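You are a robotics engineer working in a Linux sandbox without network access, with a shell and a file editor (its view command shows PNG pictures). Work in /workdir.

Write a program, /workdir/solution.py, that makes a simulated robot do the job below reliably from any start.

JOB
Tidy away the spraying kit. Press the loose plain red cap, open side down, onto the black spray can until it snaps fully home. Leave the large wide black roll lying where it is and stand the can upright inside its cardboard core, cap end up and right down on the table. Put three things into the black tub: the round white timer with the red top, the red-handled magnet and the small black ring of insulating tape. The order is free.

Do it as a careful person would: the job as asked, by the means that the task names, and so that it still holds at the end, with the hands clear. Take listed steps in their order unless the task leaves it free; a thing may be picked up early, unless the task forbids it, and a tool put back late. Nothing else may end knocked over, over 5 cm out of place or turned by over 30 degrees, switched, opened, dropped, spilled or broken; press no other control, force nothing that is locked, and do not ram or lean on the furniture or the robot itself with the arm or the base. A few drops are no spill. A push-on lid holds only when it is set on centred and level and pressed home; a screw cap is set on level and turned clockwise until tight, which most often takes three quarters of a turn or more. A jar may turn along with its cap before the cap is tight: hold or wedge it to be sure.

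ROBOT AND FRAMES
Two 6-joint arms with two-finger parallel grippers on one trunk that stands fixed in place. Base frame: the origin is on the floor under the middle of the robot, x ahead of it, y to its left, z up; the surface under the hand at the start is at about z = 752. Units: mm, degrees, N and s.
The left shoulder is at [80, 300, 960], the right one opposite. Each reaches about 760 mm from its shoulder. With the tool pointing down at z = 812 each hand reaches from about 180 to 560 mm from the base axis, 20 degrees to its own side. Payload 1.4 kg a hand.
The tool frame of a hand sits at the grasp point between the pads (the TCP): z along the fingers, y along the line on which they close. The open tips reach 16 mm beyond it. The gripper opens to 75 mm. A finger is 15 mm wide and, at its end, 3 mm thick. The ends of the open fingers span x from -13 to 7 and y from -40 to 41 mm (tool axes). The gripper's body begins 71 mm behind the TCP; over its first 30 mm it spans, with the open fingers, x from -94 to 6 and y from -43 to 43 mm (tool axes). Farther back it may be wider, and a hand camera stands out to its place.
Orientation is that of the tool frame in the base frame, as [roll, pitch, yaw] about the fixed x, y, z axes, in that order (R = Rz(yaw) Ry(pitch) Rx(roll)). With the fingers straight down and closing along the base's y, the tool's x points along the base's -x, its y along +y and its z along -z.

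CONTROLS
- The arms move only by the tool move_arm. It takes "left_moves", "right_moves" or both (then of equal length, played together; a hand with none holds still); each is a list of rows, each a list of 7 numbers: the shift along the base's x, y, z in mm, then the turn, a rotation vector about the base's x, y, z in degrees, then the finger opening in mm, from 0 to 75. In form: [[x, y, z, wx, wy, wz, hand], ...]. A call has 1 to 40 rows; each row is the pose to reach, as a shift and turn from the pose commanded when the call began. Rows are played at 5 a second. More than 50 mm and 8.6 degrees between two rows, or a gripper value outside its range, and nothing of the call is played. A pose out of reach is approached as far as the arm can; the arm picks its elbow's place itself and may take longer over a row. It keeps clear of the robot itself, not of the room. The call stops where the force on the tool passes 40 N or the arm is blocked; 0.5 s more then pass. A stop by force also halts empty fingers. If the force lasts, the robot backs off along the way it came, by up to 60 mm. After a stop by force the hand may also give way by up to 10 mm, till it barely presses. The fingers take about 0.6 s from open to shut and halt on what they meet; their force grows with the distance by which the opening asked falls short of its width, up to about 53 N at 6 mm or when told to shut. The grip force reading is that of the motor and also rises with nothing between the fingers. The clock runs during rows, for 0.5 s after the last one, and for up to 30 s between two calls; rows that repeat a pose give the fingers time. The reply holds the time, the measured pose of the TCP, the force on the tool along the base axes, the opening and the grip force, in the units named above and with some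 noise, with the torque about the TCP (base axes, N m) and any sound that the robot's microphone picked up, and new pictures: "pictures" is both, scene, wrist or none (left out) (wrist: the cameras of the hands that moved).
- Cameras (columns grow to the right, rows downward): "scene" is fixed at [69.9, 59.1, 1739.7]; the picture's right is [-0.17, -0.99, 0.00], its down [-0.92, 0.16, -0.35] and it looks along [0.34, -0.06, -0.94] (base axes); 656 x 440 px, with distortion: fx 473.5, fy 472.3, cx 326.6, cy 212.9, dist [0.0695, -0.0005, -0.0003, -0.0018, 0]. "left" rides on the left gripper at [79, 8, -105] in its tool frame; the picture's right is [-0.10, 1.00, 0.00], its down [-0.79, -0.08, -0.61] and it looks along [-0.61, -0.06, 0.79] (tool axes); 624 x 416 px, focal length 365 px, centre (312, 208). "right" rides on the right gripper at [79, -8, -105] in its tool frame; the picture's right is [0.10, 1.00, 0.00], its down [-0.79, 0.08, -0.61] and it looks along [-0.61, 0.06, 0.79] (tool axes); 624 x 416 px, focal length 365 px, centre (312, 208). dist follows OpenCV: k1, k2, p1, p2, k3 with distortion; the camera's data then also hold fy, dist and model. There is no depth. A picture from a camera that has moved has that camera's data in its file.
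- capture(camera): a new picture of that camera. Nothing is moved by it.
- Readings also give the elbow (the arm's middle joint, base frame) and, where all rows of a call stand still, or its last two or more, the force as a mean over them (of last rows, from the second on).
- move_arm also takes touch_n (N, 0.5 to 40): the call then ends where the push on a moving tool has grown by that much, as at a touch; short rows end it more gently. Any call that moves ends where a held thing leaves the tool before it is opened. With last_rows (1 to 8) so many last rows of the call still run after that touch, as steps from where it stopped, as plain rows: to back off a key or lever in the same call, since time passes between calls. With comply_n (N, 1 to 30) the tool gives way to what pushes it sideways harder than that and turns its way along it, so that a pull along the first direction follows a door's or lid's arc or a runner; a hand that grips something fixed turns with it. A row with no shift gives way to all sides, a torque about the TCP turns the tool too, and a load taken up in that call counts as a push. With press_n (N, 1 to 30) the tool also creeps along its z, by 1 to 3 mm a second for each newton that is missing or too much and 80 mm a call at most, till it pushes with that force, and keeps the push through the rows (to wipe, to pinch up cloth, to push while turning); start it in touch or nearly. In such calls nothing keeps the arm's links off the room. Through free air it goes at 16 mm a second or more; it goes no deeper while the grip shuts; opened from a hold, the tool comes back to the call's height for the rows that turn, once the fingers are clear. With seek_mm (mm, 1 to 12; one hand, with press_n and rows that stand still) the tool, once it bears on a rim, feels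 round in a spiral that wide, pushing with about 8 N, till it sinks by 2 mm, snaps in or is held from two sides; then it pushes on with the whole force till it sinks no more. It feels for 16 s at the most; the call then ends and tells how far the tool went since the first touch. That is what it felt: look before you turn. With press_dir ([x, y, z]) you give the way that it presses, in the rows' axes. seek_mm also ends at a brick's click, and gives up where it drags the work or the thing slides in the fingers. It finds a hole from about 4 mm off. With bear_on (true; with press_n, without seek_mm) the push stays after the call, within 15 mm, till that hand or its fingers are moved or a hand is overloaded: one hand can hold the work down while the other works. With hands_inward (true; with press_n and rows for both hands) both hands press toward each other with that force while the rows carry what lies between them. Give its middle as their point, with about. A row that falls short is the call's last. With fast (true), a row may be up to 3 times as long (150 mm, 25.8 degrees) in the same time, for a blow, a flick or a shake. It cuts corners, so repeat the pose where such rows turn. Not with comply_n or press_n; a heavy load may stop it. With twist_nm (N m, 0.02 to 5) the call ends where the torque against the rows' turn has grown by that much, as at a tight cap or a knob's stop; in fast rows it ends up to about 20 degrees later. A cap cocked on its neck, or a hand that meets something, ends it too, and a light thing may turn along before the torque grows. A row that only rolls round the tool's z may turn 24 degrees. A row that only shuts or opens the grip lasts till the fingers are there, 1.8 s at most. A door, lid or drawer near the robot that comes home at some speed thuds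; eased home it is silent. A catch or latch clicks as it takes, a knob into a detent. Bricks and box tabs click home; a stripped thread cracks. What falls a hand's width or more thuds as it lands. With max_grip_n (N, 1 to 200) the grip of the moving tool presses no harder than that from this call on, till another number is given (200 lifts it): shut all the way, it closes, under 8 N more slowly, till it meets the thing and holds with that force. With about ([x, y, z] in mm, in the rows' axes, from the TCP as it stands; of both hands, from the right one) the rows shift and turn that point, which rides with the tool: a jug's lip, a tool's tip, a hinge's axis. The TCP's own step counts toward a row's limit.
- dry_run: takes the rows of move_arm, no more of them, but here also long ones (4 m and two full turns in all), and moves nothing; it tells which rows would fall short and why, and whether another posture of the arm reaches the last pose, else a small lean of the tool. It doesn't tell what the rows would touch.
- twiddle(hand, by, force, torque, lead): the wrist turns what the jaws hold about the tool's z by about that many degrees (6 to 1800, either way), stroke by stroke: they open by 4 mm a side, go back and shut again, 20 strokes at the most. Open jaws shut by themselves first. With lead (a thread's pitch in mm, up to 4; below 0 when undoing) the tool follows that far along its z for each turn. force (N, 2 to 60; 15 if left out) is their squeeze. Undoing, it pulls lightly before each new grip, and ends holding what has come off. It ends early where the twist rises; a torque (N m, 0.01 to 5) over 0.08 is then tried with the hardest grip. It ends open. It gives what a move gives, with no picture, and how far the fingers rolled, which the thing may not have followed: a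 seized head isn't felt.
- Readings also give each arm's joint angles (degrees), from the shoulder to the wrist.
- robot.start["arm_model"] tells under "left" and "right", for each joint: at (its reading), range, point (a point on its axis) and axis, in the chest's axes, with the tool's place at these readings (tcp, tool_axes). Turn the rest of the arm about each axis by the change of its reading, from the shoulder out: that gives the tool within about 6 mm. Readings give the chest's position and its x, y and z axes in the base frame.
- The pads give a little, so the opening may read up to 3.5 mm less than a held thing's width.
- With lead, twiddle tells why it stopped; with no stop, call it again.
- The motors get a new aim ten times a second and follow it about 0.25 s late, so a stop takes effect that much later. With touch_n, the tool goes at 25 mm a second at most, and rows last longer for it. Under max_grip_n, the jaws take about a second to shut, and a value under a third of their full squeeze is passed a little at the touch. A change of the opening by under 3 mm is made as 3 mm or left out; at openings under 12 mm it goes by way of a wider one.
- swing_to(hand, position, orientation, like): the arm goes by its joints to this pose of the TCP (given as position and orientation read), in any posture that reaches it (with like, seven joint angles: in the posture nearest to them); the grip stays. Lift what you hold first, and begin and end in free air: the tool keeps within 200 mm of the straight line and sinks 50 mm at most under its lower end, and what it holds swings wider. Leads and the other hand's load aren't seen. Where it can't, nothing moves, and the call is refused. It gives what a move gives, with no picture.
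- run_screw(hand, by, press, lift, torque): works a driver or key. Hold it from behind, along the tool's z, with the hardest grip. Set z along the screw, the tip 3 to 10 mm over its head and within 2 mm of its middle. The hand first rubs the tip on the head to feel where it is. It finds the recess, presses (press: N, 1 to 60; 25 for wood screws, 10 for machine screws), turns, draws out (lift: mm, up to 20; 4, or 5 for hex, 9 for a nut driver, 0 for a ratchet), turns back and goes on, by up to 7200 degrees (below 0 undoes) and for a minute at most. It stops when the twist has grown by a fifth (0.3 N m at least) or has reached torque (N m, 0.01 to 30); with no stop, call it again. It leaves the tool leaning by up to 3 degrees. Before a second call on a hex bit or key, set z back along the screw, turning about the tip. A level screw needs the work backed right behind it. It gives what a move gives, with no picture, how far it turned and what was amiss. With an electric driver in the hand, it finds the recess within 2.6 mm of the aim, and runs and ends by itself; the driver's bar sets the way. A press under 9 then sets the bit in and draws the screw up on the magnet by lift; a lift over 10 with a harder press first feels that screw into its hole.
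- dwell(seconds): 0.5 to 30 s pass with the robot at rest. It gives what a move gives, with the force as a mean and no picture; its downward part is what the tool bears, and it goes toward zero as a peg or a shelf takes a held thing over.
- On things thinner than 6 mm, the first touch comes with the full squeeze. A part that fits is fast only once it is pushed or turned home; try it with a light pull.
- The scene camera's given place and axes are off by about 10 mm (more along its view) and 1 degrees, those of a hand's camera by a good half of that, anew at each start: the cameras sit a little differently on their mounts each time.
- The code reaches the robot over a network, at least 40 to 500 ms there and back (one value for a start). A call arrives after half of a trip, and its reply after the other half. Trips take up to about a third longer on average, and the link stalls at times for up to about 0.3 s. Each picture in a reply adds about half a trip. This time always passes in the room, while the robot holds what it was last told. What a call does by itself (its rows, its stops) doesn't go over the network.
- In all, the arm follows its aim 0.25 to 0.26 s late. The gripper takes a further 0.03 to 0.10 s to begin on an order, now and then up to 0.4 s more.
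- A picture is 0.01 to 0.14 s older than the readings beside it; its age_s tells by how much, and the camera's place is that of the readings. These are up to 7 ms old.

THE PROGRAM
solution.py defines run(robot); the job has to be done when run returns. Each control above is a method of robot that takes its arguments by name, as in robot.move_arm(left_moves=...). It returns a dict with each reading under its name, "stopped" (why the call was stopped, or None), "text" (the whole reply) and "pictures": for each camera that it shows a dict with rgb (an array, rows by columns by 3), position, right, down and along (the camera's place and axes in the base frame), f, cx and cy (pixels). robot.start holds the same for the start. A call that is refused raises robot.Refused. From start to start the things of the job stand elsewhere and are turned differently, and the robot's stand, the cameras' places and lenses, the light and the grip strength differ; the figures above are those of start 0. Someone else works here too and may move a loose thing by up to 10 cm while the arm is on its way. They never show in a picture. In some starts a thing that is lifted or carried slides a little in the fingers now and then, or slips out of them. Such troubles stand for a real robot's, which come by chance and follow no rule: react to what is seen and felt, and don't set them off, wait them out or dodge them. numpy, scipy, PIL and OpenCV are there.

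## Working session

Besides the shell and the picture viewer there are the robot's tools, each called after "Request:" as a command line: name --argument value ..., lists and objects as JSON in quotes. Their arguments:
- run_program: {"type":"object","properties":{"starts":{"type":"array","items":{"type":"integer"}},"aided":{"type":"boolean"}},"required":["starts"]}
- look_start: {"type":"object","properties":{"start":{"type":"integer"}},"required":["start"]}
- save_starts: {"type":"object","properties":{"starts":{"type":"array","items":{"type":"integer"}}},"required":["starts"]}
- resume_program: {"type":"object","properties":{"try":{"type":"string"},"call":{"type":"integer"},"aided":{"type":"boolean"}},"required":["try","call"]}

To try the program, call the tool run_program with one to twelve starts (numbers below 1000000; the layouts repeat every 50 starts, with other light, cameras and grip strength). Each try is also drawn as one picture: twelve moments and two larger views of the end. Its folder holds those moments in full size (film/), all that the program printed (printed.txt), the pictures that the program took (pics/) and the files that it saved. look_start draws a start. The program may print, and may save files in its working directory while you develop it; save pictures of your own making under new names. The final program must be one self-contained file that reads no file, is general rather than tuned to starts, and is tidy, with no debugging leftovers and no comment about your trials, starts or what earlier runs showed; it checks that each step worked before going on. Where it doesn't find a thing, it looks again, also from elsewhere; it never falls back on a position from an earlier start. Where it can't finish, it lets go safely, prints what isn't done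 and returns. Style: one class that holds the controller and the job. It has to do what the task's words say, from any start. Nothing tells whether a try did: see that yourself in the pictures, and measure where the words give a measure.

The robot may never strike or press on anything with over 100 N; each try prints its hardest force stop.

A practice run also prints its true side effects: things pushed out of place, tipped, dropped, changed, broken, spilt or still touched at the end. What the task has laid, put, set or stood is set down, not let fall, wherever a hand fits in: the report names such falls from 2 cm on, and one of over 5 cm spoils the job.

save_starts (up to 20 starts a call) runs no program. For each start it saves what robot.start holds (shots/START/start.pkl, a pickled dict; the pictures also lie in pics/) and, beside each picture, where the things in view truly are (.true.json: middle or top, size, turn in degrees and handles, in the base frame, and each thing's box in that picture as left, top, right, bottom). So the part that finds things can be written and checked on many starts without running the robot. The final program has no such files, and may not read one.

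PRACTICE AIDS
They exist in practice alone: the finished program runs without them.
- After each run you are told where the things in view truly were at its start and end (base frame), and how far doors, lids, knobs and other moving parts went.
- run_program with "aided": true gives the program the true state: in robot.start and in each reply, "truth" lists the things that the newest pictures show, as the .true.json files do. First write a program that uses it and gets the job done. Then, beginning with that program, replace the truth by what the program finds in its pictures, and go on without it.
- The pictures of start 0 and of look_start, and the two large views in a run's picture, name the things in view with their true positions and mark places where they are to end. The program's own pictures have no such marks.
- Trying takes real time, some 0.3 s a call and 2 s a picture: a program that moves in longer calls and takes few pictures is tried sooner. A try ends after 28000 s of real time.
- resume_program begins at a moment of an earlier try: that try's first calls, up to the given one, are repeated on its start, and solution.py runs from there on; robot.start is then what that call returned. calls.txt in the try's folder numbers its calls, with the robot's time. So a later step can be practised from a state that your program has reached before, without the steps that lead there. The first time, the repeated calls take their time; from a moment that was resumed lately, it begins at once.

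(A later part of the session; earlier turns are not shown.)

Request:
run_program --starts '[152,153,157,158,159,160,161,162,163,164,165,166]'

```text
start 152: the program ran to its end; ended at 502 s after 267 calls; force stops 0; side effects: none; picture: runs/026_start152/film.png
truly, at the start (base frame, mm): spray can middle [328.0, -163.0, 839.0], turned 39.0 degrees; work table middle [735.0, 350.0, 375.0], turned -90.0 degrees; insulating tape middle [384.0, 180.0, 759.0], turned -145.0 degrees; plastic tub middle [631.0, -22.0, 792.0], turned -56.0 degrees; pick-up magnet middle [415.0, -170.0, 785.0], turned 102.0 degrees; kitchen timer middle [609.0, 158.0, 767.0], turned 55.0 degrees; marker pen middle [325.0, -320.0, 759.0], turned -70.0 degrees; heaped strip middle [488.0, 401.0, 758.0], turned -58.0 degrees; heaped strip middle [522.0, 355.0, 756.0], turned -54.0 degrees; heaped strip middle [528.0, 359.0, 758.0], turned -36.0 degrees; heaped strip middle [515.0, 381.0, 756.0], turned -30.0 degrees; heaped strip middle [528.0, 376.0, 760.0], turned -15.0 degrees; heaped strip middle [523.0, 370.0, 751.0], turned -52.0 degrees; heaped strip middle [532.0, 365.0, 756.0], turned 56.0 degrees; heaped strip middle [498.0, 411.0, 753.0], turned -24.0 degrees; heaped strip middle [525.0, 378.0, 752.0], turned -43.0 degrees
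truly, at the end (base frame, mm): spray can middle [671.0, -196.0, 839.0], turned 22.0 degrees; work table middle [735.0, 350.0, 375.0], turned -90.0 degrees; insulating tape middle [601.0, 1.0, 763.0], turned -163.0 degrees; plastic tub middle [623.0, -22.0, 792.0], turned -53.0 degrees; pick-up magnet middle [640.0, -59.0, 789.0], turned 94.0 degrees; kitchen timer middle [605.0, 2.0, 790.0], turned 13.0 degrees; marker pen middle [325.0, -320.0, 759.0], turned -70.0 degrees; coating rack middle [365.0, 612.0, 1156.0], turned 2.0 degrees; heaped strip middle [488.0, 401.0, 758.0], turned -58.0 degrees; heaped strip middle [483.0, 449.0, 771.0], turned -74.0 degrees; heaped strip middle [491.0, 444.0, 773.0], turned -74.0 degrees; heaped strip middle [504.0, 425.0, 766.0], turned -13.0 degrees; heaped strip middle [465.0, 471.0, 756.0], turned -86.0 degrees; heaped strip middle [522.0, 355.0, 756.0], turned -54.0 degrees; heaped strip middle [515.0, 381.0, 756.0], turned -30.0 degrees; heaped strip middle [528.0, 359.0, 758.0], turned -36.0 degrees
truly, parts that move: dial turns from 0 (shut) to 355 (open) degrees: 0 at the start, 0 to 0 on the way, 0 at the end; digital scale tare button slides from 0 (shut) to 2 (open) mm: -0 at the start, -0 to -0 on the way, -0 at the end
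The job is done.

start 153: the program ran to its end; ended at 378 s after 236 calls; force stops 0; side effects: none; picture: runs/026_start153/film.png
truly, at the start (base frame, mm): spray can middle [420.0, -70.0, 839.0], turned -59.0 degrees; work table middle [735.0, 400.0, 375.0], turned -90.0 degrees; insulating tape middle [408.0, 218.0, 759.0], turned -75.0 degrees; plastic tub middle [648.0, -5.0, 792.0], turned -119.0 degrees; pick-up magnet middle [339.0, -160.0, 785.0], turned 162.0 degrees; kitchen timer middle [708.0, 174.0, 767.0], turned -45.0 degrees; marker pen middle [325.0, -270.0, 759.0], turned -70.0 degrees; duct tape middle [461.0, -189.0, 774.0], turned -90.0 degrees; heaped strip middle [522.0, 405.0, 756.0], turned -54.0 degrees; lid middle [420.0, 120.0, 776.0], turned -90.0 degrees; heaped strip middle [528.0, 409.0, 758.0], turned -36.0 degrees; heaped strip middle [488.0, 451.0, 758.0], turned -58.0 degrees; heaped strip middle [515.0, 431.0, 756.0], turned -30.0 degrees; heaped strip middle [525.0, 428.0, 752.0], turned -43.0 degrees; heaped strip middle [578.0, 335.0, 756.0], turned -38.0 degrees; heaped strip middle [582.0, 324.0, 755.0], turned 1.0 degrees
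truly, at the end (base frame, mm): spray can middle [461.0, -188.0, 839.0], turned -76.0 degrees; work table middle [735.0, 400.0, 375.0], turned -90.0 degrees; insulating tape middle [620.0, -24.0, 763.0], turned -95.0 degrees; plastic tub middle [640.0, 2.0, 792.0], turned -118.0 degrees; pick-up magnet middle [650.0, 41.0, 789.0], turned -159.0 degrees; kitchen timer middle [623.0, -20.0, 790.0], turned -62.0 degrees; lid middle [461.0, -188.0, 923.0], turned -124.0 degrees; marker pen middle [325.0, -270.0, 759.0], turned -70.0 degrees; duct tape middle [461.0, -189.0, 774.0], turned -90.0 degrees; heaped strip middle [488.0, 451.0, 758.0], turned -58.0 degrees; heaped strip middle [483.0, 499.0, 771.0], turned -74.0 degrees; heaped strip middle [522.0, 405.0, 756.0], turned -54.0 degrees; heaped strip middle [491.0, 494.0, 773.0], turned -74.0 degrees; heaped strip middle [515.0, 431.0, 756.0], turned -30.0 degrees; heaped strip middle [489.0, 497.0, 768.0], turned -77.0 degrees; heaped strip middle [528.0, 409.0, 758.0], turned -36.0 degrees
truly, parts that move: dial turns from 0 (shut) to 355 (open) degrees: 0 at the start, 0 to 0 on the way, 0 at the end; digital scale tare button slides from 0 (shut) to 2 (open) mm: -0 at the start, -0 to -0 on the way, -0 at the end
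The job is done.

start 157: the program ran to its end; ended at 591 s after 308 calls; force stops 0; side effects: none; picture: runs/026_start157/film.png
truly, at the start (base frame, mm): spray can middle [510.0, -52.0, 839.0], turned -135.0 degrees; work table middle [735.0, 400.0, 375.0], turned -90.0 degrees; insulating tape middle [405.0, 257.0, 759.0], turned 82.0 degrees; plastic tub middle [703.0, 52.0, 792.0], turned 170.0 degrees; pick-up magnet middle [541.0, -229.0, 785.0], turned 142.0 degrees; kitchen timer middle [644.0, 217.0, 767.0], turned 135.0 degrees; marker pen middle [325.0, -270.0, 759.0], turned -70.0 degrees; heaped strip middle [522.0, 405.0, 756.0], turned -54.0 degrees; lid middle [420.0, 120.0, 776.0], turned -90.0 degrees; heaped strip middle [528.0, 409.0, 758.0], turned -36.0 degrees; heaped strip middle [488.0, 451.0, 758.0], turned -58.0 degrees; heaped strip middle [515.0, 431.0, 756.0], turned -30.0 degrees; heaped strip middle [532.0, 415.0, 756.0], turned 56.0 degrees; heaped strip middle [528.0, 426.0, 760.0], turned -15.0 degrees; heaped strip middle [525.0, 428.0, 752.0], turned -43.0 degrees; heaped strip middle [578.0, 335.0, 756.0], turned -38.0 degrees
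truly, at the end (base frame, mm): spray can middle [626.0, -97.0, 839.0], turned -165.0 degrees; work table middle [735.0, 400.0, 375.0], turned -90.0 degrees; insulating tape middle [715.0, 59.0, 763.0], turned 45.0 degrees; plastic tub middle [690.0, 63.0, 792.0], turned 169.0 degrees; pick-up magnet middle [650.0, 63.0, 789.0], turned -169.0 degrees; kitchen timer middle [716.0, 57.0, 790.0], turned 111.0 degrees; marker pen middle [325.0, -270.0, 759.0], turned -70.0 degrees; heaped strip middle [488.0, 451.0, 758.0], turned -58.0 degrees; heaped strip middle [522.0, 405.0, 756.0], turned -54.0 degrees; heaped strip middle [483.0, 499.0, 771.0], turned -74.0 degrees; heaped strip middle [491.0, 494.0, 773.0], turned -74.0 degrees; heaped strip middle [493.0, 491.0, 771.0], turned -73.0 degrees; heaped strip middle [515.0, 431.0, 756.0], turned -30.0 degrees; heaped strip middle [528.0, 409.0, 758.0], turned -36.0 degrees; heaped strip middle [498.0, 461.0, 753.0], turned -24.0 degrees; heaped strip middle [504.0, 475.0, 766.0], turned -13.0 degrees
truly, parts that move: dial turns from 0 (shut) to 355 (open) degrees: 0 at the start, 0 to 0 on the way, 0 at the end
Looking again: the magnet is no longer where it was.
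Looking again: the can has slipped from the fingers.
The job is done.

start 158: the program ran to its end; ended at 401 s after 215 calls; force stops 0; side effects: none; picture: runs/026_start158/film.png
truly, at the start (base frame, mm): spray can middle [392.0, -2.0, 839.0], turned -109.0 degrees; work table middle [735.0, 400.0, 375.0], turned -90.0 degrees; insulating tape middle [333.0, 232.0, 759.0], turned 108.0 degrees; plastic tub middle [624.0, -58.0, 792.0], turned 117.0 degrees; pick-up magnet middle [308.0, -146.0, 785.0], turned -7.0 degrees; kitchen timer middle [514.0, 140.0, 767.0], turned -152.0 degrees; marker pen middle [325.0, -270.0, 759.0], turned -70.0 degrees; duct tape middle [499.0, -258.0, 774.0], turned -90.0 degrees; heaped strip middle [522.0, 405.0, 756.0], turned -54.0 degrees; lid middle [420.0, 120.0, 776.0], turned -90.0 degrees; heaped strip middle [528.0, 409.0, 758.0], turned -36.0 degrees; dial middle [514.0, 140.0, 798.0], turned to 0.0 degrees (shut 0.0, open 355.0); heaped strip middle [488.0, 451.0, 758.0], turned -58.0 degrees; heaped strip middle [515.0, 431.0, 756.0], turned -30.0 degrees; heaped strip middle [532.0, 415.0, 756.0], turned 56.0 degrees; heaped strip middle [528.0, 426.0, 760.0], turned -15.0 degrees
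truly, at the end (base frame, mm): spray can middle [501.0, -260.0, 839.0], turned -145.0 degrees; work table middle [735.0, 400.0, 375.0], turned -90.0 degrees; insulating tape middle [584.0, -39.0, 763.0], turned 71.0 degrees; plastic tub middle [594.0, -70.0, 792.0], turned 117.0 degrees; pick-up magnet middle [614.0, -107.0, 789.0], turned -44.0 degrees; kitchen timer middle [589.0, -37.0, 790.0], turned -108.0 degrees; lid middle [501.0, -260.0, 923.0], turned -141.0 degrees; marker pen middle [325.0, -270.0, 759.0], turned -70.0 degrees; duct tape middle [499.0, -258.0, 774.0], turned -90.0 degrees; heaped strip middle [488.0, 451.0, 758.0], turned -58.0 degrees; heaped strip middle [522.0, 405.0, 756.0], turned -54.0 degrees; heaped strip middle [483.0, 499.0, 771.0], turned -74.0 degrees; heaped strip middle [491.0, 494.0, 773.0], turned -74.0 degrees; heaped strip middle [515.0, 431.0, 756.0], turned -30.0 degrees; heaped strip middle [528.0, 409.0, 758.0], turned -36.0 degrees; heaped strip middle [528.0, 426.0, 760.0], turned -15.0 degrees
truly, parts that move: dial turns from 0 (shut) to 355 (open) degrees: 0 at the start, 0 to 0 on the way, 0 at the end; digital scale tare button slides from 0 (shut) to 2 (open) mm: -0 at the start, -0 to -0 on the way, -0 at the end
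The job is done.

start 159: the program ran to its end; ended at 608 s after 302 calls; force stops 0; side effects: none; picture: runs/026_start159/film.png
truly, at the start (base frame, mm): spray can middle [339.0, 84.0, 839.0], turned 24.0 degrees; work table middle [785.0, 450.0, 375.0], turned -90.0 degrees; insulating tape middle [474.0, 275.0, 759.0], turned 13.0 degrees; plastic tub middle [689.0, 147.0, 792.0], turned 79.0 degrees; pick-up magnet middle [487.0, -246.0, 785.0], turned -162.0 degrees; kitchen timer middle [550.0, 170.0, 767.0], turned -2.0 degrees; marker pen middle [375.0, -220.0, 759.0], turned -70.0 degrees; lid middle [470.0, 170.0, 776.0], turned -90.0 degrees; dial middle [550.0, 170.0, 798.0], turned to 0.0 degrees (shut 0.0, open 355.0); heaped strip middle [572.0, 455.0, 756.0], turned -54.0 degrees; heaped strip middle [578.0, 459.0, 758.0], turned -36.0 degrees; heaped strip middle [538.0, 501.0, 758.0], turned -58.0 degrees; heaped strip middle [632.0, 374.0, 755.0], turned 1.0 degrees; heaped strip middle [628.0, 385.0, 756.0], turned -38.0 degrees; heaped strip middle [565.0, 481.0, 756.0], turned -30.0 degrees; heaped strip middle [578.0, 476.0, 760.0], turned -15.0 degrees
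truly, at the end (base frame, mm): spray can middle [740.0, -117.0, 839.0], turned -14.0 degrees; work table middle [785.0, 450.0, 375.0], turned -90.0 degrees; insulating tape middle [686.0, 184.0, 763.0], turned 12.0 degrees; plastic tub middle [681.0, 154.0, 792.0], turned 81.0 degrees; pick-up magnet middle [674.0, 111.0, 789.0], turned -114.0 degrees; kitchen timer middle [689.0, 177.0, 790.0], turned 3.0 degrees; marker pen middle [375.0, -220.0, 759.0], turned -70.0 degrees
truly, parts that move: dial turns from 0 (shut) to 355 (open) degrees: 0 at the start, 0 to 0.1 on the way, 0.1 at the end; digital scale tare button slides from 0 (shut) to 2 (open) mm: -0 at the start, -0 to -0 on the way, -0 at the end
Looking again: the magnet is no longer where it was.
The job is done.

start 160: the program ran to its end; ended at 357 s after 192 calls; force stops 0; side effects: none; picture: runs/026_start160/film.png
truly, at the start (base frame, mm): spray can middle [347.0, -98.0, 839.0], turned -164.0 degrees; work table middle [785.0, 400.0, 375.0], turned -90.0 degrees; insulating tape middle [356.0, 214.0, 759.0], turned -114.0 degrees; plastic tub middle [581.0, 47.0, 792.0], turned -87.0 degrees; pick-up magnet middle [456.0, -175.0, 785.0], turned -155.0 degrees; kitchen timer middle [690.0, 217.0, 767.0], turned 67.0 degrees; marker pen middle [375.0, -270.0, 759.0], turned -70.0 degrees; lid middle [470.0, 120.0, 776.0], turned -90.0 degrees; heaped strip middle [572.0, 405.0, 756.0], turned -54.0 degrees; heaped strip middle [576.0, 440.0, 754.0], turned -37.0 degrees; heaped strip middle [554.0, 475.0, 766.0], turned -13.0 degrees; heaped strip middle [517.0, 497.0, 753.0], turned -85.0 degrees; heaped strip middle [541.0, 494.0, 773.0], turned -74.0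 degrees; heaped strip middle [543.0, 491.0, 771.0], turned -73.0 degrees; heaped strip middle [533.0, 499.0, 771.0], turned -74.0 degrees; heaped strip middle [550.0, 485.0, 764.0], turned -45.0 degrees
truly, at the end (base frame, mm): spray can middle [722.0, -146.0, 839.0], turned 173.0 degrees; work table middle [785.0, 400.0, 375.0], turned -90.0 degrees; insulating tape middle [586.0, 84.0, 763.0], turned 168.0 degrees; plastic tub middle [581.0, 47.0, 792.0], turned -87.0 degrees; pick-up magnet middle [595.0, 11.0, 789.0], turned -110.0 degrees; kitchen timer middle [591.0, 78.0, 790.0], turned 91.0 degrees; marker pen middle [375.0, -270.0, 759.0], turned -70.0 degrees; coating rack middle [415.0, 662.0, 1156.0], turned 2.0 degrees
truly, parts that move: dial turns from 0 (shut) to 355 (open) degrees: 0 at the start, 0 to 0 on the way, 0 at the end; digital scale tare button slides from 0 (shut) to 2 (open) mm: -0 at the start, -0 to -0 on the way, -0 at the end
The job is done.

start 161: the program ran to its end; ended at 392 s after 232 calls; force stops 0; side effects: none; picture: runs/026_start161/film.png
truly, at the start (base frame, mm): spray can middle [318.0, 84.0, 839.0], turned 127.0 degrees; work table middle [735.0, 450.0, 375.0], turned -90.0 degrees; insulating tape middle [486.0, 318.0, 759.0], turned 164.0 degrees; plastic tub middle [686.0, 83.0, 792.0], turned -17.0 degrees; pick-up magnet middle [412.0, -196.0, 785.0], turned -70.0 degrees; kitchen timer middle [590.0, 247.0, 767.0], turned 57.0 degrees; marker pen middle [325.0, -220.0, 759.0], turned -70.0 degrees; lid middle [420.0, 170.0, 776.0], turned -90.0 degrees; dial middle [590.0, 247.0, 798.0], turned to 0.0 degrees (shut 0.0, open 355.0); heaped strip middle [522.0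, 455.0, 756.0], turned -54.0 degrees; heaped strip middle [582.0, 374.0, 755.0], turned 1.0 degrees; heaped strip middle [578.0, 385.0, 756.0], turned -38.0 degrees; heaped strip middle [528.0, 459.0, 758.0], turned -36.0 degrees; heaped strip middle [581.0, 392.0, 755.0], turned -48.0 degrees; heaped strip middle [585.0, 382.0, 751.0], turned -60.0 degrees; heaped strip middle [590.0, 384.0, 753.0], turned -38.0 degrees
truly, at the end (base frame, mm): spray can middle [460.0, -80.0, 839.0], turned 100.0 degrees; work table middle [735.0, 450.0, 375.0], turned -90.0 degrees; insulating tape middle [701.0, 84.0, 763.0], turned 168.0 degrees; plastic tub middle [677.0, 90.0, 792.0], turned -17.0 degrees; pick-up magnet middle [638.0, 93.0, 789.0], turned -33.0 degrees; kitchen timer middle [699.0, 84.0, 790.0], turned 82.0 degrees; marker pen middle [325.0, -220.0, 759.0], turned -70.0 degrees; lid middle [460.0, -80.0, 923.0], turned -138.0 degrees; duct tape middle [460.0, -79.0, 774.0], turned -90.0 degrees; heaped strip middle [488.0, 501.0, 758.0], turned -58.0 degrees; heaped strip middle [522.0, 455.0, 756.0], turned -54.0 degrees; heaped strip middle [528.0, 459.0, 758.0], turned -36.0 degrees; heaped strip middle [515.0, 481.0, 756.0], turned -30.0 degrees; heaped strip middle [528.0, 476.0, 760.0], turned -15.0 degrees; heaped strip middle [532.0, 465.0, 756.0], turned 56.0 degrees; heaped strip middle [491.0, 544.0, 773.0], turned -74.0 degrees
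truly, parts that move: dial turns from 0 (shut) to 355 (open) degrees: 0 at the start, 0 to 0 on the way, 0 at the end; digital scale tare button slides from 0 (shut) to 2 (open) mm: -0 at the start, -0 to -0 on the way, -0 at the end
The job is done.

start 162: the program ran to its end; ended at 415 s after 259 calls; force stops 0; side effects: none; picture: runs/026_start162/film.png
truly, at the start (base frame, mm): spray can middle [489.0, -145.0, 839.0], turned -102.0 degrees; work table middle [785.0, 400.0, 375.0], turned -90.0 degrees; insulating tape middle [412.0, 265.0, 759.0], turned -45.0 degrees; plastic tub middle [618.0, 78.0, 792.0], turned -108.0 degrees; pick-up magnet middle [565.0, -193.0, 785.0], turned -87.0 degrees; kitchen timer middle [664.0, 224.0, 767.0], turned -96.0 degrees; marker pen middle [375.0, -270.0, 759.0], turned -70.0 degrees; lid middle [470.0, 120.0, 776.0], turned -90.0 degrees; heaped strip middle [572.0, 405.0, 756.0], turned -54.0 degrees; heaped strip middle [538.0, 451.0, 758.0], turned -58.0 degrees; heaped strip middle [578.0, 409.0, 758.0], turned -36.0 degrees; heaped strip middle [582.0, 415.0, 756.0], turned 56.0 degrees; heaped strip middle [578.0, 426.0, 760.0], turned -15.0 degrees; heaped strip middle [575.0, 428.0, 752.0], turned -43.0 degrees; heaped strip middle [548.0, 461.0, 753.0], turned -24.0 degrees; heaped strip middle [576.0, 440.0, 754.0], turned -37.0 degrees
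truly, at the end (base frame, mm): spray can middle [688.0, -115.0, 839.0], turned -105.0 degrees; work table middle [785.0, 400.0, 375.0], turned -90.0 degrees; insulating tape middle [630.0, 110.0, 763.0], turned -120.0 degrees; plastic tub middle [612.0, 80.0, 792.0], turned -108.0 degrees; pick-up magnet middle [605.0, 42.0, 789.0], turned -87.0 degrees; kitchen timer middle [627.0, 103.0, 790.0], turned -72.0 degrees; marker pen middle [375.0, -270.0, 759.0], turned -70.0 degrees; heaped strip middle [538.0, 451.0, 758.0], turned -58.0 degrees; coating rack middle [415.0, 662.0, 1156.0], turned 2.0 degrees; heaped strip middle [533.0, 499.0, 771.0], turned -74.0 degrees; heaped strip middle [541.0, 494.0, 773.0], turned -74.0 degrees
truly, parts that move: dial turns from 0 (shut) to 355 (open) degrees: 0 at the start, 0 to 0 on the way, 0 at the end
Looking again: the tape is no longer where it was.
Looking again: the timer has slid in the fingers.
The job is done.

start 163: the program ran to its end; ended at 383 s after 214 calls; force stops 0; side effects: none; picture: runs/026_start163/film.png
truly, at the start (base frame, mm): spray can middle [431.0, -161.0, 839.0], turned 110.0 degrees; work table middle [735.0, 350.0, 375.0], turned -90.0 degrees; insulating tape middle [421.0, 225.0, 759.0], turned 132.0 degrees; plastic tub middle [574.0, 14.0, 792.0], turned -36.0 degrees; pick-up magnet middle [463.0, -352.0, 785.0], turned 149.0 degrees; kitchen timer middle [631.0, 179.0, 767.0], turned 180.0 degrees; marker pen middle [325.0, -320.0, 759.0], turned -70.0 degrees; heaped strip middle [488.0, 401.0, 758.0], turned -58.0 degrees; heaped strip middle [522.0, 355.0, 756.0], turned -54.0 degrees; heaped strip middle [528.0, 359.0, 758.0], turned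 -36.0 degrees; heaped strip middle [515.0, 381.0, 756.0], turned -30.0 degrees; heaped strip middle [528.0, 376.0, 760.0], turned -15.0 degrees; heaped strip middle [523.0, 370.0, 751.0], turned -52.0 degrees; heaped strip middle [532.0, 365.0, 756.0], turned 56.0 degrees; heaped strip middle [498.0, 411.0, 753.0], turned -24.0 degrees; heaped strip middle [525.0, 378.0, 752.0], turned -43.0 degrees
truly, at the end (base frame, mm): spray can middle [600.0, -173.0, 839.0], turned 104.0 degrees; work table middle [735.0, 350.0, 375.0], turned -90.0 degrees; insulating tape middle [545.0, 27.0, 763.0], turned 125.0 degrees; plastic tub middle [573.0, 15.0, 792.0], turned -35.0 degrees; pick-up magnet middle [610.0, -3.0, 789.0], turned -143.0 degrees; kitchen timer middle [551.0, 29.0, 790.0], turned 151.0 degrees; marker pen middle [325.0, -320.0, 759.0], turned -70.0 degrees; coating rack middle [365.0, 612.0, 1156.0], turned 2.0 degrees; lid middle [600.0, -173.0, 923.0], turned -71.0 degrees; heaped strip middle [488.0, 401.0, 758.0], turned -58.0 degrees; heaped strip middle [483.0, 449.0, 771.0], turned -74.0 degrees; heaped strip middle [491.0, 444.0, 773.0], turned -74.0 degrees; heaped strip middle [504.0, 425.0, 766.0], turned -13.0 degrees; heaped strip middle [467.0, 462.0, 754.0], turned -87.0 degrees; heaped strip middle [500.0, 435.0, 764.0], turned -45.0 degrees; heaped strip middle [522.0, 355.0, 756.0], turned -54.0 degrees
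truly, parts that move: dial turns from 0 (shut) to 355 (open) degrees: 0 at the start, 0 to 0 on the way, 0 at the end; digital scale tare button slides from 0 (shut) to 2 (open) mm: -0 at the start, -0 to -0 on the way, -0 at the end
Looking again: the cap has slid in the fingers.
Looking again: the tape is no longer where it was.
The job is done.

start 164: the program ran to its end; ended at 408 s after 245 calls; force stops 0; side effects: none; picture: runs/026_start164/film.png
truly, at the start (base frame, mm): spray can middle [348.0, -40.0, 839.0], turned 122.0 degrees; work table middle [685.0, 400.0, 375.0], turned -90.0 degrees; insulating tape middle [421.0, 267.0, 759.0], turned -141.0 degrees; plastic tub middle [675.0, 78.0, 792.0], turned 172.0 degrees; pick-up magnet middle [432.0, -325.0, 785.0], turned 40.0 degrees; kitchen timer middle [543.0, 208.0, 767.0], turned 3.0 degrees; marker pen middle [275.0, -270.0, 759.0], turned -70.0 degrees; heaped strip middle [472.0, 405.0, 756.0], turned -54.0 degrees; heaped strip middle [528.0, 335.0, 756.0], turned -38.0 degrees; heaped strip middle [478.0, 409.0, 758.0], turned -36.0 degrees; heaped strip middle [532.0, 324.0, 755.0], turned 1.0 degrees; dial middle [543.0, 208.0, 798.0], turned to 0.0 degrees (shut 0.0, open 355.0); heaped strip middle [531.0, 342.0, 755.0], turned -48.0 degrees; heaped strip middle [482.0, 415.0, 756.0], turned 56.0 degrees; heaped strip middle [535.0, 332.0, 751.0], turned -60.0 degrees; heaped strip middle [478.0, 426.0, 760.0], turned -15.0 degrees
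truly, at the end (base frame, mm): spray can middle [472.0, -135.0, 839.0], turned 101.0 degrees; work table middle [685.0, 400.0, 375.0], turned -90.0 degrees; insulating tape middle [643.0, 82.0, 763.0], turned -155.0 degrees; plastic tub middle [662.0, 79.0, 792.0], turned 172.0 degrees; pick-up magnet middle [704.0, 88.0, 789.0], turned 167.0 degrees; kitchen timer middle [645.0, 80.0, 790.0], turned 31.0 degrees; lid middle [472.0, -135.0, 923.0], turned -123.0 degrees; marker pen middle [275.0, -270.0, 759.0], turned -70.0 degrees; heaped strip middle [438.0, 451.0, 758.0], turned -58.0 degrees; heaped strip middle [472.0, 405.0, 756.0], turned -54.0 degrees; heaped strip middle [478.0, 409.0, 758.0], turned -36.0 degrees; heaped strip middle [465.0, 431.0, 756.0], turned -30.0 degrees; duct tape middle [472.0, -135.0, 774.0], turned -90.0 degrees; heaped strip middle [441.0, 494.0, 773.0], turned -74.0 degrees; heaped strip middle [433.0, 499.0, 771.0], turned -74.0 degrees; heaped strip middle [478.0, 426.0, 760.0], turned -15.0 degrees
truly, parts that move: dial turns from 0 (shut) to 355 (open) degrees: 0 at the start, 0 to 0 on the way, 0 at the end; digital scale tare button slides from 0 (shut) to 2 (open) mm: -0 at the start, -0 to -0 on the way, -0 at the end
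Looking again: the magnet is no longer where it was.
The job is done.

start 165: the program ran to its end; ended at 344 s after 191 calls; force stops 0; side effects: none; picture: runs/026_start165/film.png
truly, at the start (base frame, mm): spray can middle [343.0, -186.0, 839.0], turned -51.0 degrees; work table middle [735.0, 350.0, 375.0], turned -90.0 degrees; insulating tape middle [344.0, 215.0, 759.0], turned 83.0 degrees; plastic tub middle [583.0, 3.0, 792.0], turned -159.0 degrees; pick-up magnet middle [511.0, -209.0, 785.0], turned -78.0 degrees; kitchen timer middle [581.0, 184.0, 767.0], turned -129.0 degrees; marker pen middle [325.0, -320.0, 759.0], turned -70.0 degrees; heaped strip middle [488.0, 401.0, 758.0], turned -58.0 degrees; heaped strip middle [522.0, 355.0, 756.0], turned -54.0 degrees; heaped strip middle [528.0, 359.0, 758.0], turned -36.0 degrees; heaped strip middle [515.0, 381.0, 756.0], turned -30.0 degrees; heaped strip middle [528.0, 376.0, 760.0], turned -15.0 degrees; heaped strip middle [523.0, 370.0, 751.0], turned -52.0 degrees; heaped strip middle [532.0, 365.0, 756.0], turned 56.0 degrees; heaped strip middle [525.0, 378.0, 752.0], turned -43.0 degrees; heaped strip middle [504.0, 425.0, 766.0], turned -13.0 degrees
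truly, at the end (base frame, mm): spray can middle [621.0, -206.0, 839.0], turned -63.0 degrees; work table middle [735.0, 350.0, 375.0], turned -90.0 degrees; insulating tape middle [606.0, 12.0, 763.0], turned 73.0 degrees; plastic tub middle [583.0, 3.0, 792.0], turned -159.0 degrees; pick-up magnet middle [550.0, -8.0, 789.0], turned -59.0 degrees; kitchen timer middle [608.0, 14.0, 790.0], turned -156.0 degrees; marker pen middle [325.0, -320.0, 759.0], turned -70.0 degrees; coating rack middle [365.0, 612.0, 1156.0], turned 2.0 degrees; heaped strip middle [488.0, 401.0, 758.0], turned -58.0 degrees; heaped strip middle [483.0, 449.0, 771.0], turned -74.0 degrees; lid middle [621.0, -206.0, 923.0], turned -126.0 degrees; heaped strip middle [491.0, 444.0, 773.0], turned -74.0 degrees; heaped strip middle [489.0, 447.0, 768.0], turned -77.0 degrees; heaped strip middle [467.0, 462.0, 754.0], turned -87.0 degrees; heaped strip middle [504.0, 425.0, 766.0], turned -13.0 degrees; heaped strip middle [498.0, 411.0, 753.0], turned -24.0 degrees
truly, parts that move: dial turns from 0 (shut) to 355 (open) degrees: 0 at the start, 0 to 0.1 on the way, 0.1 at the end; digital scale tare button slides from 0 (shut) to 2 (open) mm: -0 at the start, -0 to -0 on the way, -0 at the end
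Looking again: the tape is no longer where it was.
The job is done.

start 166: the program ran to its end; ended at 340 s after 221 calls; force stops 0; side effects: none; picture: runs/026_start166/film.png
truly, at the start (base frame, mm): spray can middle [311.0, -84.0, 839.0], turned -171.0 degrees; work table middle [735.0, 400.0, 375.0], turned -90.0 degrees; insulating tape middle [529.0, 258.0, 759.0], turned 119.0 degrees; plastic tub middle [568.0, 68.0, 792.0], turned 126.0 degrees; pick-up magnet middle [427.0, -281.0, 785.0], turned 30.0 degrees; kitchen timer middle [718.0, 203.0, 767.0], turned 109.0 degrees; marker pen middle [325.0, -270.0, 759.0], turned -70.0 degrees; lid middle [420.0, 120.0, 776.0], turned -90.0 degrees; heaped strip middle [522.0, 405.0, 756.0], turned -54.0 degrees; heaped strip middle [528.0, 409.0, 758.0], turned -36.0 degrees; heaped strip middle [488.0, 451.0, 758.0], turned -58.0 degrees; heaped strip middle [515.0, 431.0, 756.0], turned -30.0 degrees; heaped strip middle [532.0, 415.0, 756.0], turned 56.0 degrees; duct tape middle [484.0, -123.0, 774.0], turned -90.0 degrees; heaped strip middle [528.0, 426.0, 760.0], turned -15.0 degrees; heaped strip middle [525.0, 428.0, 752.0], turned -43.0 degrees
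truly, at the end (base frame, mm): spray can middle [486.0, -123.0, 839.0], turned 170.0 degrees; work table middle [735.0, 400.0, 375.0], turned -90.0 degrees; insulating tape middle [584.0, 47.0, 763.0], turned 96.0 degrees; plastic tub middle [568.0, 68.0, 792.0], turned 125.0 degrees; pick-up magnet middle [547.0, 94.0, 789.0], turned 66.0 degrees; kitchen timer middle [592.0, 50.0, 790.0], turned 99.0 degrees; marker pen middle [325.0, -270.0, 759.0], turned -70.0 degrees; lid middle [486.0, -123.0, 923.0], turned -141.0 degrees; duct tape middle [484.0, -123.0, 774.0], turned -90.0 degrees; heaped strip middle [488.0, 451.0, 758.0], turned -58.0 degrees; heaped strip middle [522.0, 405.0, 756.0], turned -54.0 degrees; heaped strip middle [483.0, 499.0, 771.0], turned -74.0 degrees; heaped strip middle [491.0, 494.0, 773.0], turned -74.0 degrees; heaped strip middle [515.0, 431.0, 756.0], turned -30.0 degrees; heaped strip middle [528.0, 409.0, 758.0], turned -36.0 degrees; heaped strip middle [504.0, 475.0, 766.0], turned -13.0 degrees
truly, parts that move: dial turns from 0 (shut) to 355 (open) degrees: 0 at the start, 0 to 0 on the way, 0 at the end; digital scale tare button slides from 0 (shut) to 2 (open) mm: -0 at the start, -0 to -0 on the way, -0 at the end
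The job is done.
```

```bash
cd /workdir; ls runs/026_start157 runs/026_start157/film; python -c "
from PIL import Image
print(Image.open('runs/026_start157/film.png').size)"; for s in 152 153 157 158 159 160 161 162 163 164 165 166; do echo -n "$s: "; grep -c -i snap runs/026_start$s/calls.txt; done; head -c 1500 runs/026_start157/calls.txt
```

```text
runs/026_start157:
calls.txt
film
film.png
pics
printed.txt
solution.py

runs/026_start157/film:
00_0s.png
01_23s.png
02_60s.png
03_83s.png
04_141s.png
05_170s.png
06_251s.png
07_301s.png
08_379s.png
09_457s.png
10_570s.png
11_591s.png
(1280, 1000)
152: 0
153: 0
157: 0
158: 0
159: 0
160: 0
161: 0
162: 0
163: 0
164: 0
165: 0
166: 0
1 1.1 s move_arm
2 2.7 s move_arm
3 4.8 s move_arm
4 6.0 s move_arm
5 7.4 s move_arm
6 9.5 s move_arm
7 11.8 s move_arm
8 14.1 s move_arm
9 14.5 s capture
10 22.8 s move_arm
11 23.3 s capture
12 26.4 s move_arm
13 26.9 s capture
14 31.4 s move_arm
15 31.7 s capture
16 35.5 s move_arm
17 35.9 s capture
18 37.5 s move_arm
19 38.9 s move_arm
20 40.6 s move_arm
21 42.0 s move_arm
22 43.3 s move_arm
23 43.6 s capture
24 46.5 s move_arm
25 48.1 s move_arm
26 48.5 s capture
27 52.5 s move_arm
28 55.2 s move_arm
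29 55.6 s capture
30 58.9 s move_arm
31 60.4 s move_arm
32 60.9 s capture
33 62.8 s move_arm
34 64.5 s move_arm
35 65.9 s move_arm
36 67.2 s move_arm
37 69.5 s move_arm
38 71.5 s move_arm
39 73.2 s move_arm
40 74.9 s move_arm
41 78.0 s move_arm
42 79.3 s move_arm
43 80.6 s move_arm
44 81.9 s move_arm
45 83.3 s move_arm
46 83.8 s capture
47 85.5 s move_arm
48 89.0 s move_arm
49 89.3 s capture
50 108.5 s move_arm
51 109.0 s capture
52 112.0 s move_arm
53 112.4 s capture
54 116.1 s move_arm
55 116.4 s capture
56 133.0 s move_arm
57 133.3 s capture
58 135.5 s move_arm
59 136.8 s move_arm
60 138.0 s move_arm
61 139.5 s move_arm
62 140.8 s move_arm
63 141.2 s capture
64 142.8 s move_arm
65 146.1 s move_arm
66 147.8 s move_arm
67 149.7 s move_arm
68 151.5 s move_arm
69 153.2 s move_arm
70 154.9 s move_arm
71 156.6 s move_arm
72 158.3 s move_arm
73 159.8 s move_arm
74 161.1 s move_arm
75 162.3 s move_arm
76 163.6 s move_arm
77 164.0 s capture
78 168.0 s move_arm
79 169.7 s move_arm
8
```

View /workdir/runs/026_start157/film.png

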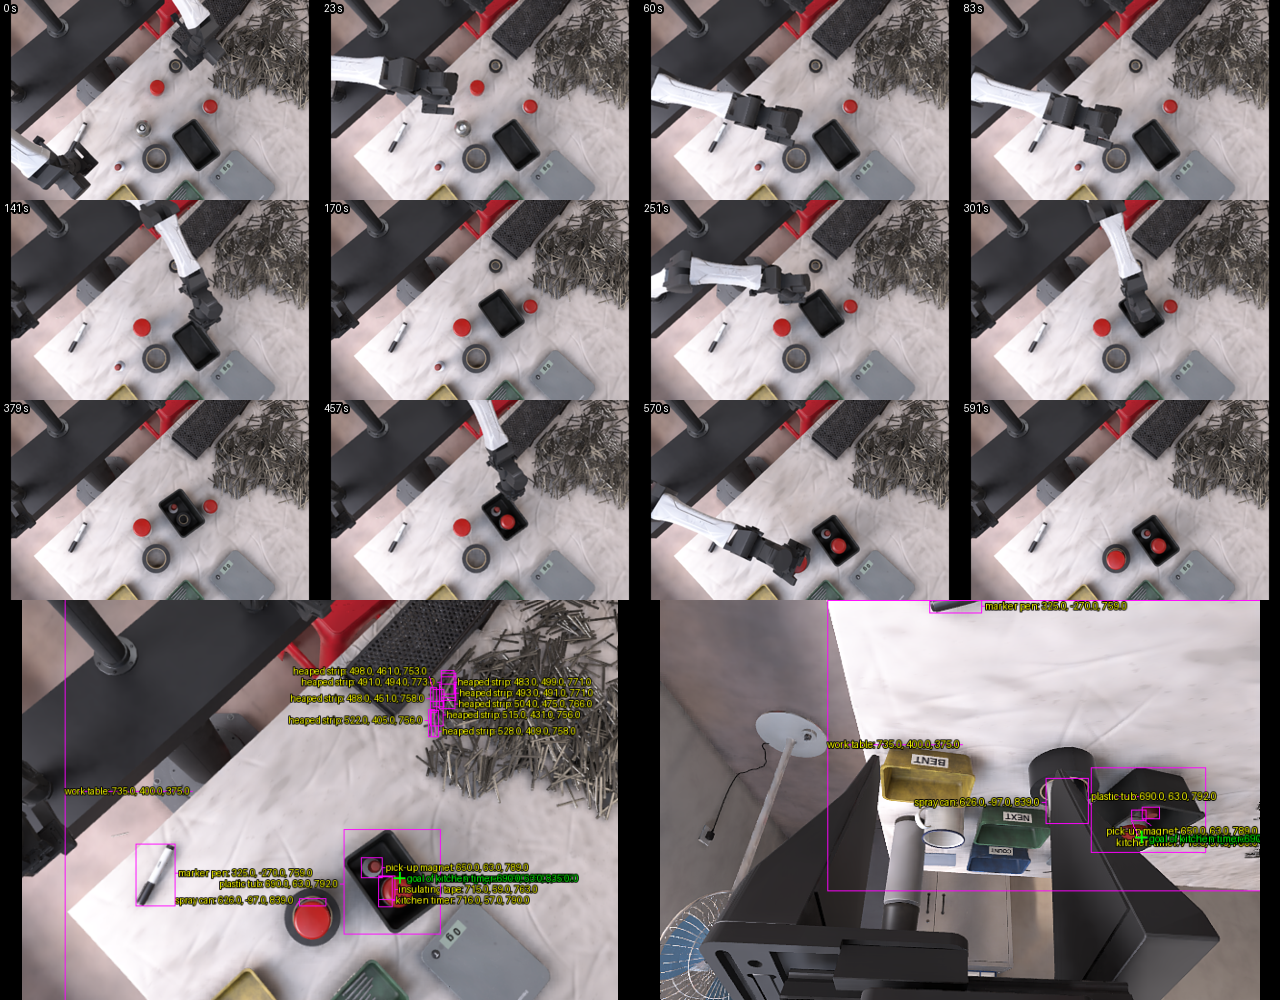

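```bash
cd /workdir && cat > tmp/ends.py <<'EOF'
import sys,glob,cv2,numpy as np
run=sys.argv[1]; tiles=[]
for d in sorted(glob.glob(f'/workdir/runs/{run}_start*'),key=lambda d:int(d.split('start')[-1])):
    fs=sorted(glob.glob(d+'/film/*.png')); im=cv2.imread(fs[-1]); h,w=im.shape[:2]
    im=cv2.resize(im,(480,int(480*h/w)),interpolation=cv2.INTER_AREA)
    cv2.putText(im,d.split('start')[-1],(5,22),0,0.8,(0,255,255),2); tiles.append(im)
while len(tiles)%3: tiles.append(0*tiles[0])
cv2.imwrite(f'/workdir/tmp/ends_{run}.png',np.vstack([np.hstack(tiles[i:i+3]) for i in range(0,len(tiles),3)]))
EOF
python tmp/ends.py 026
```

```text
(no output)
```

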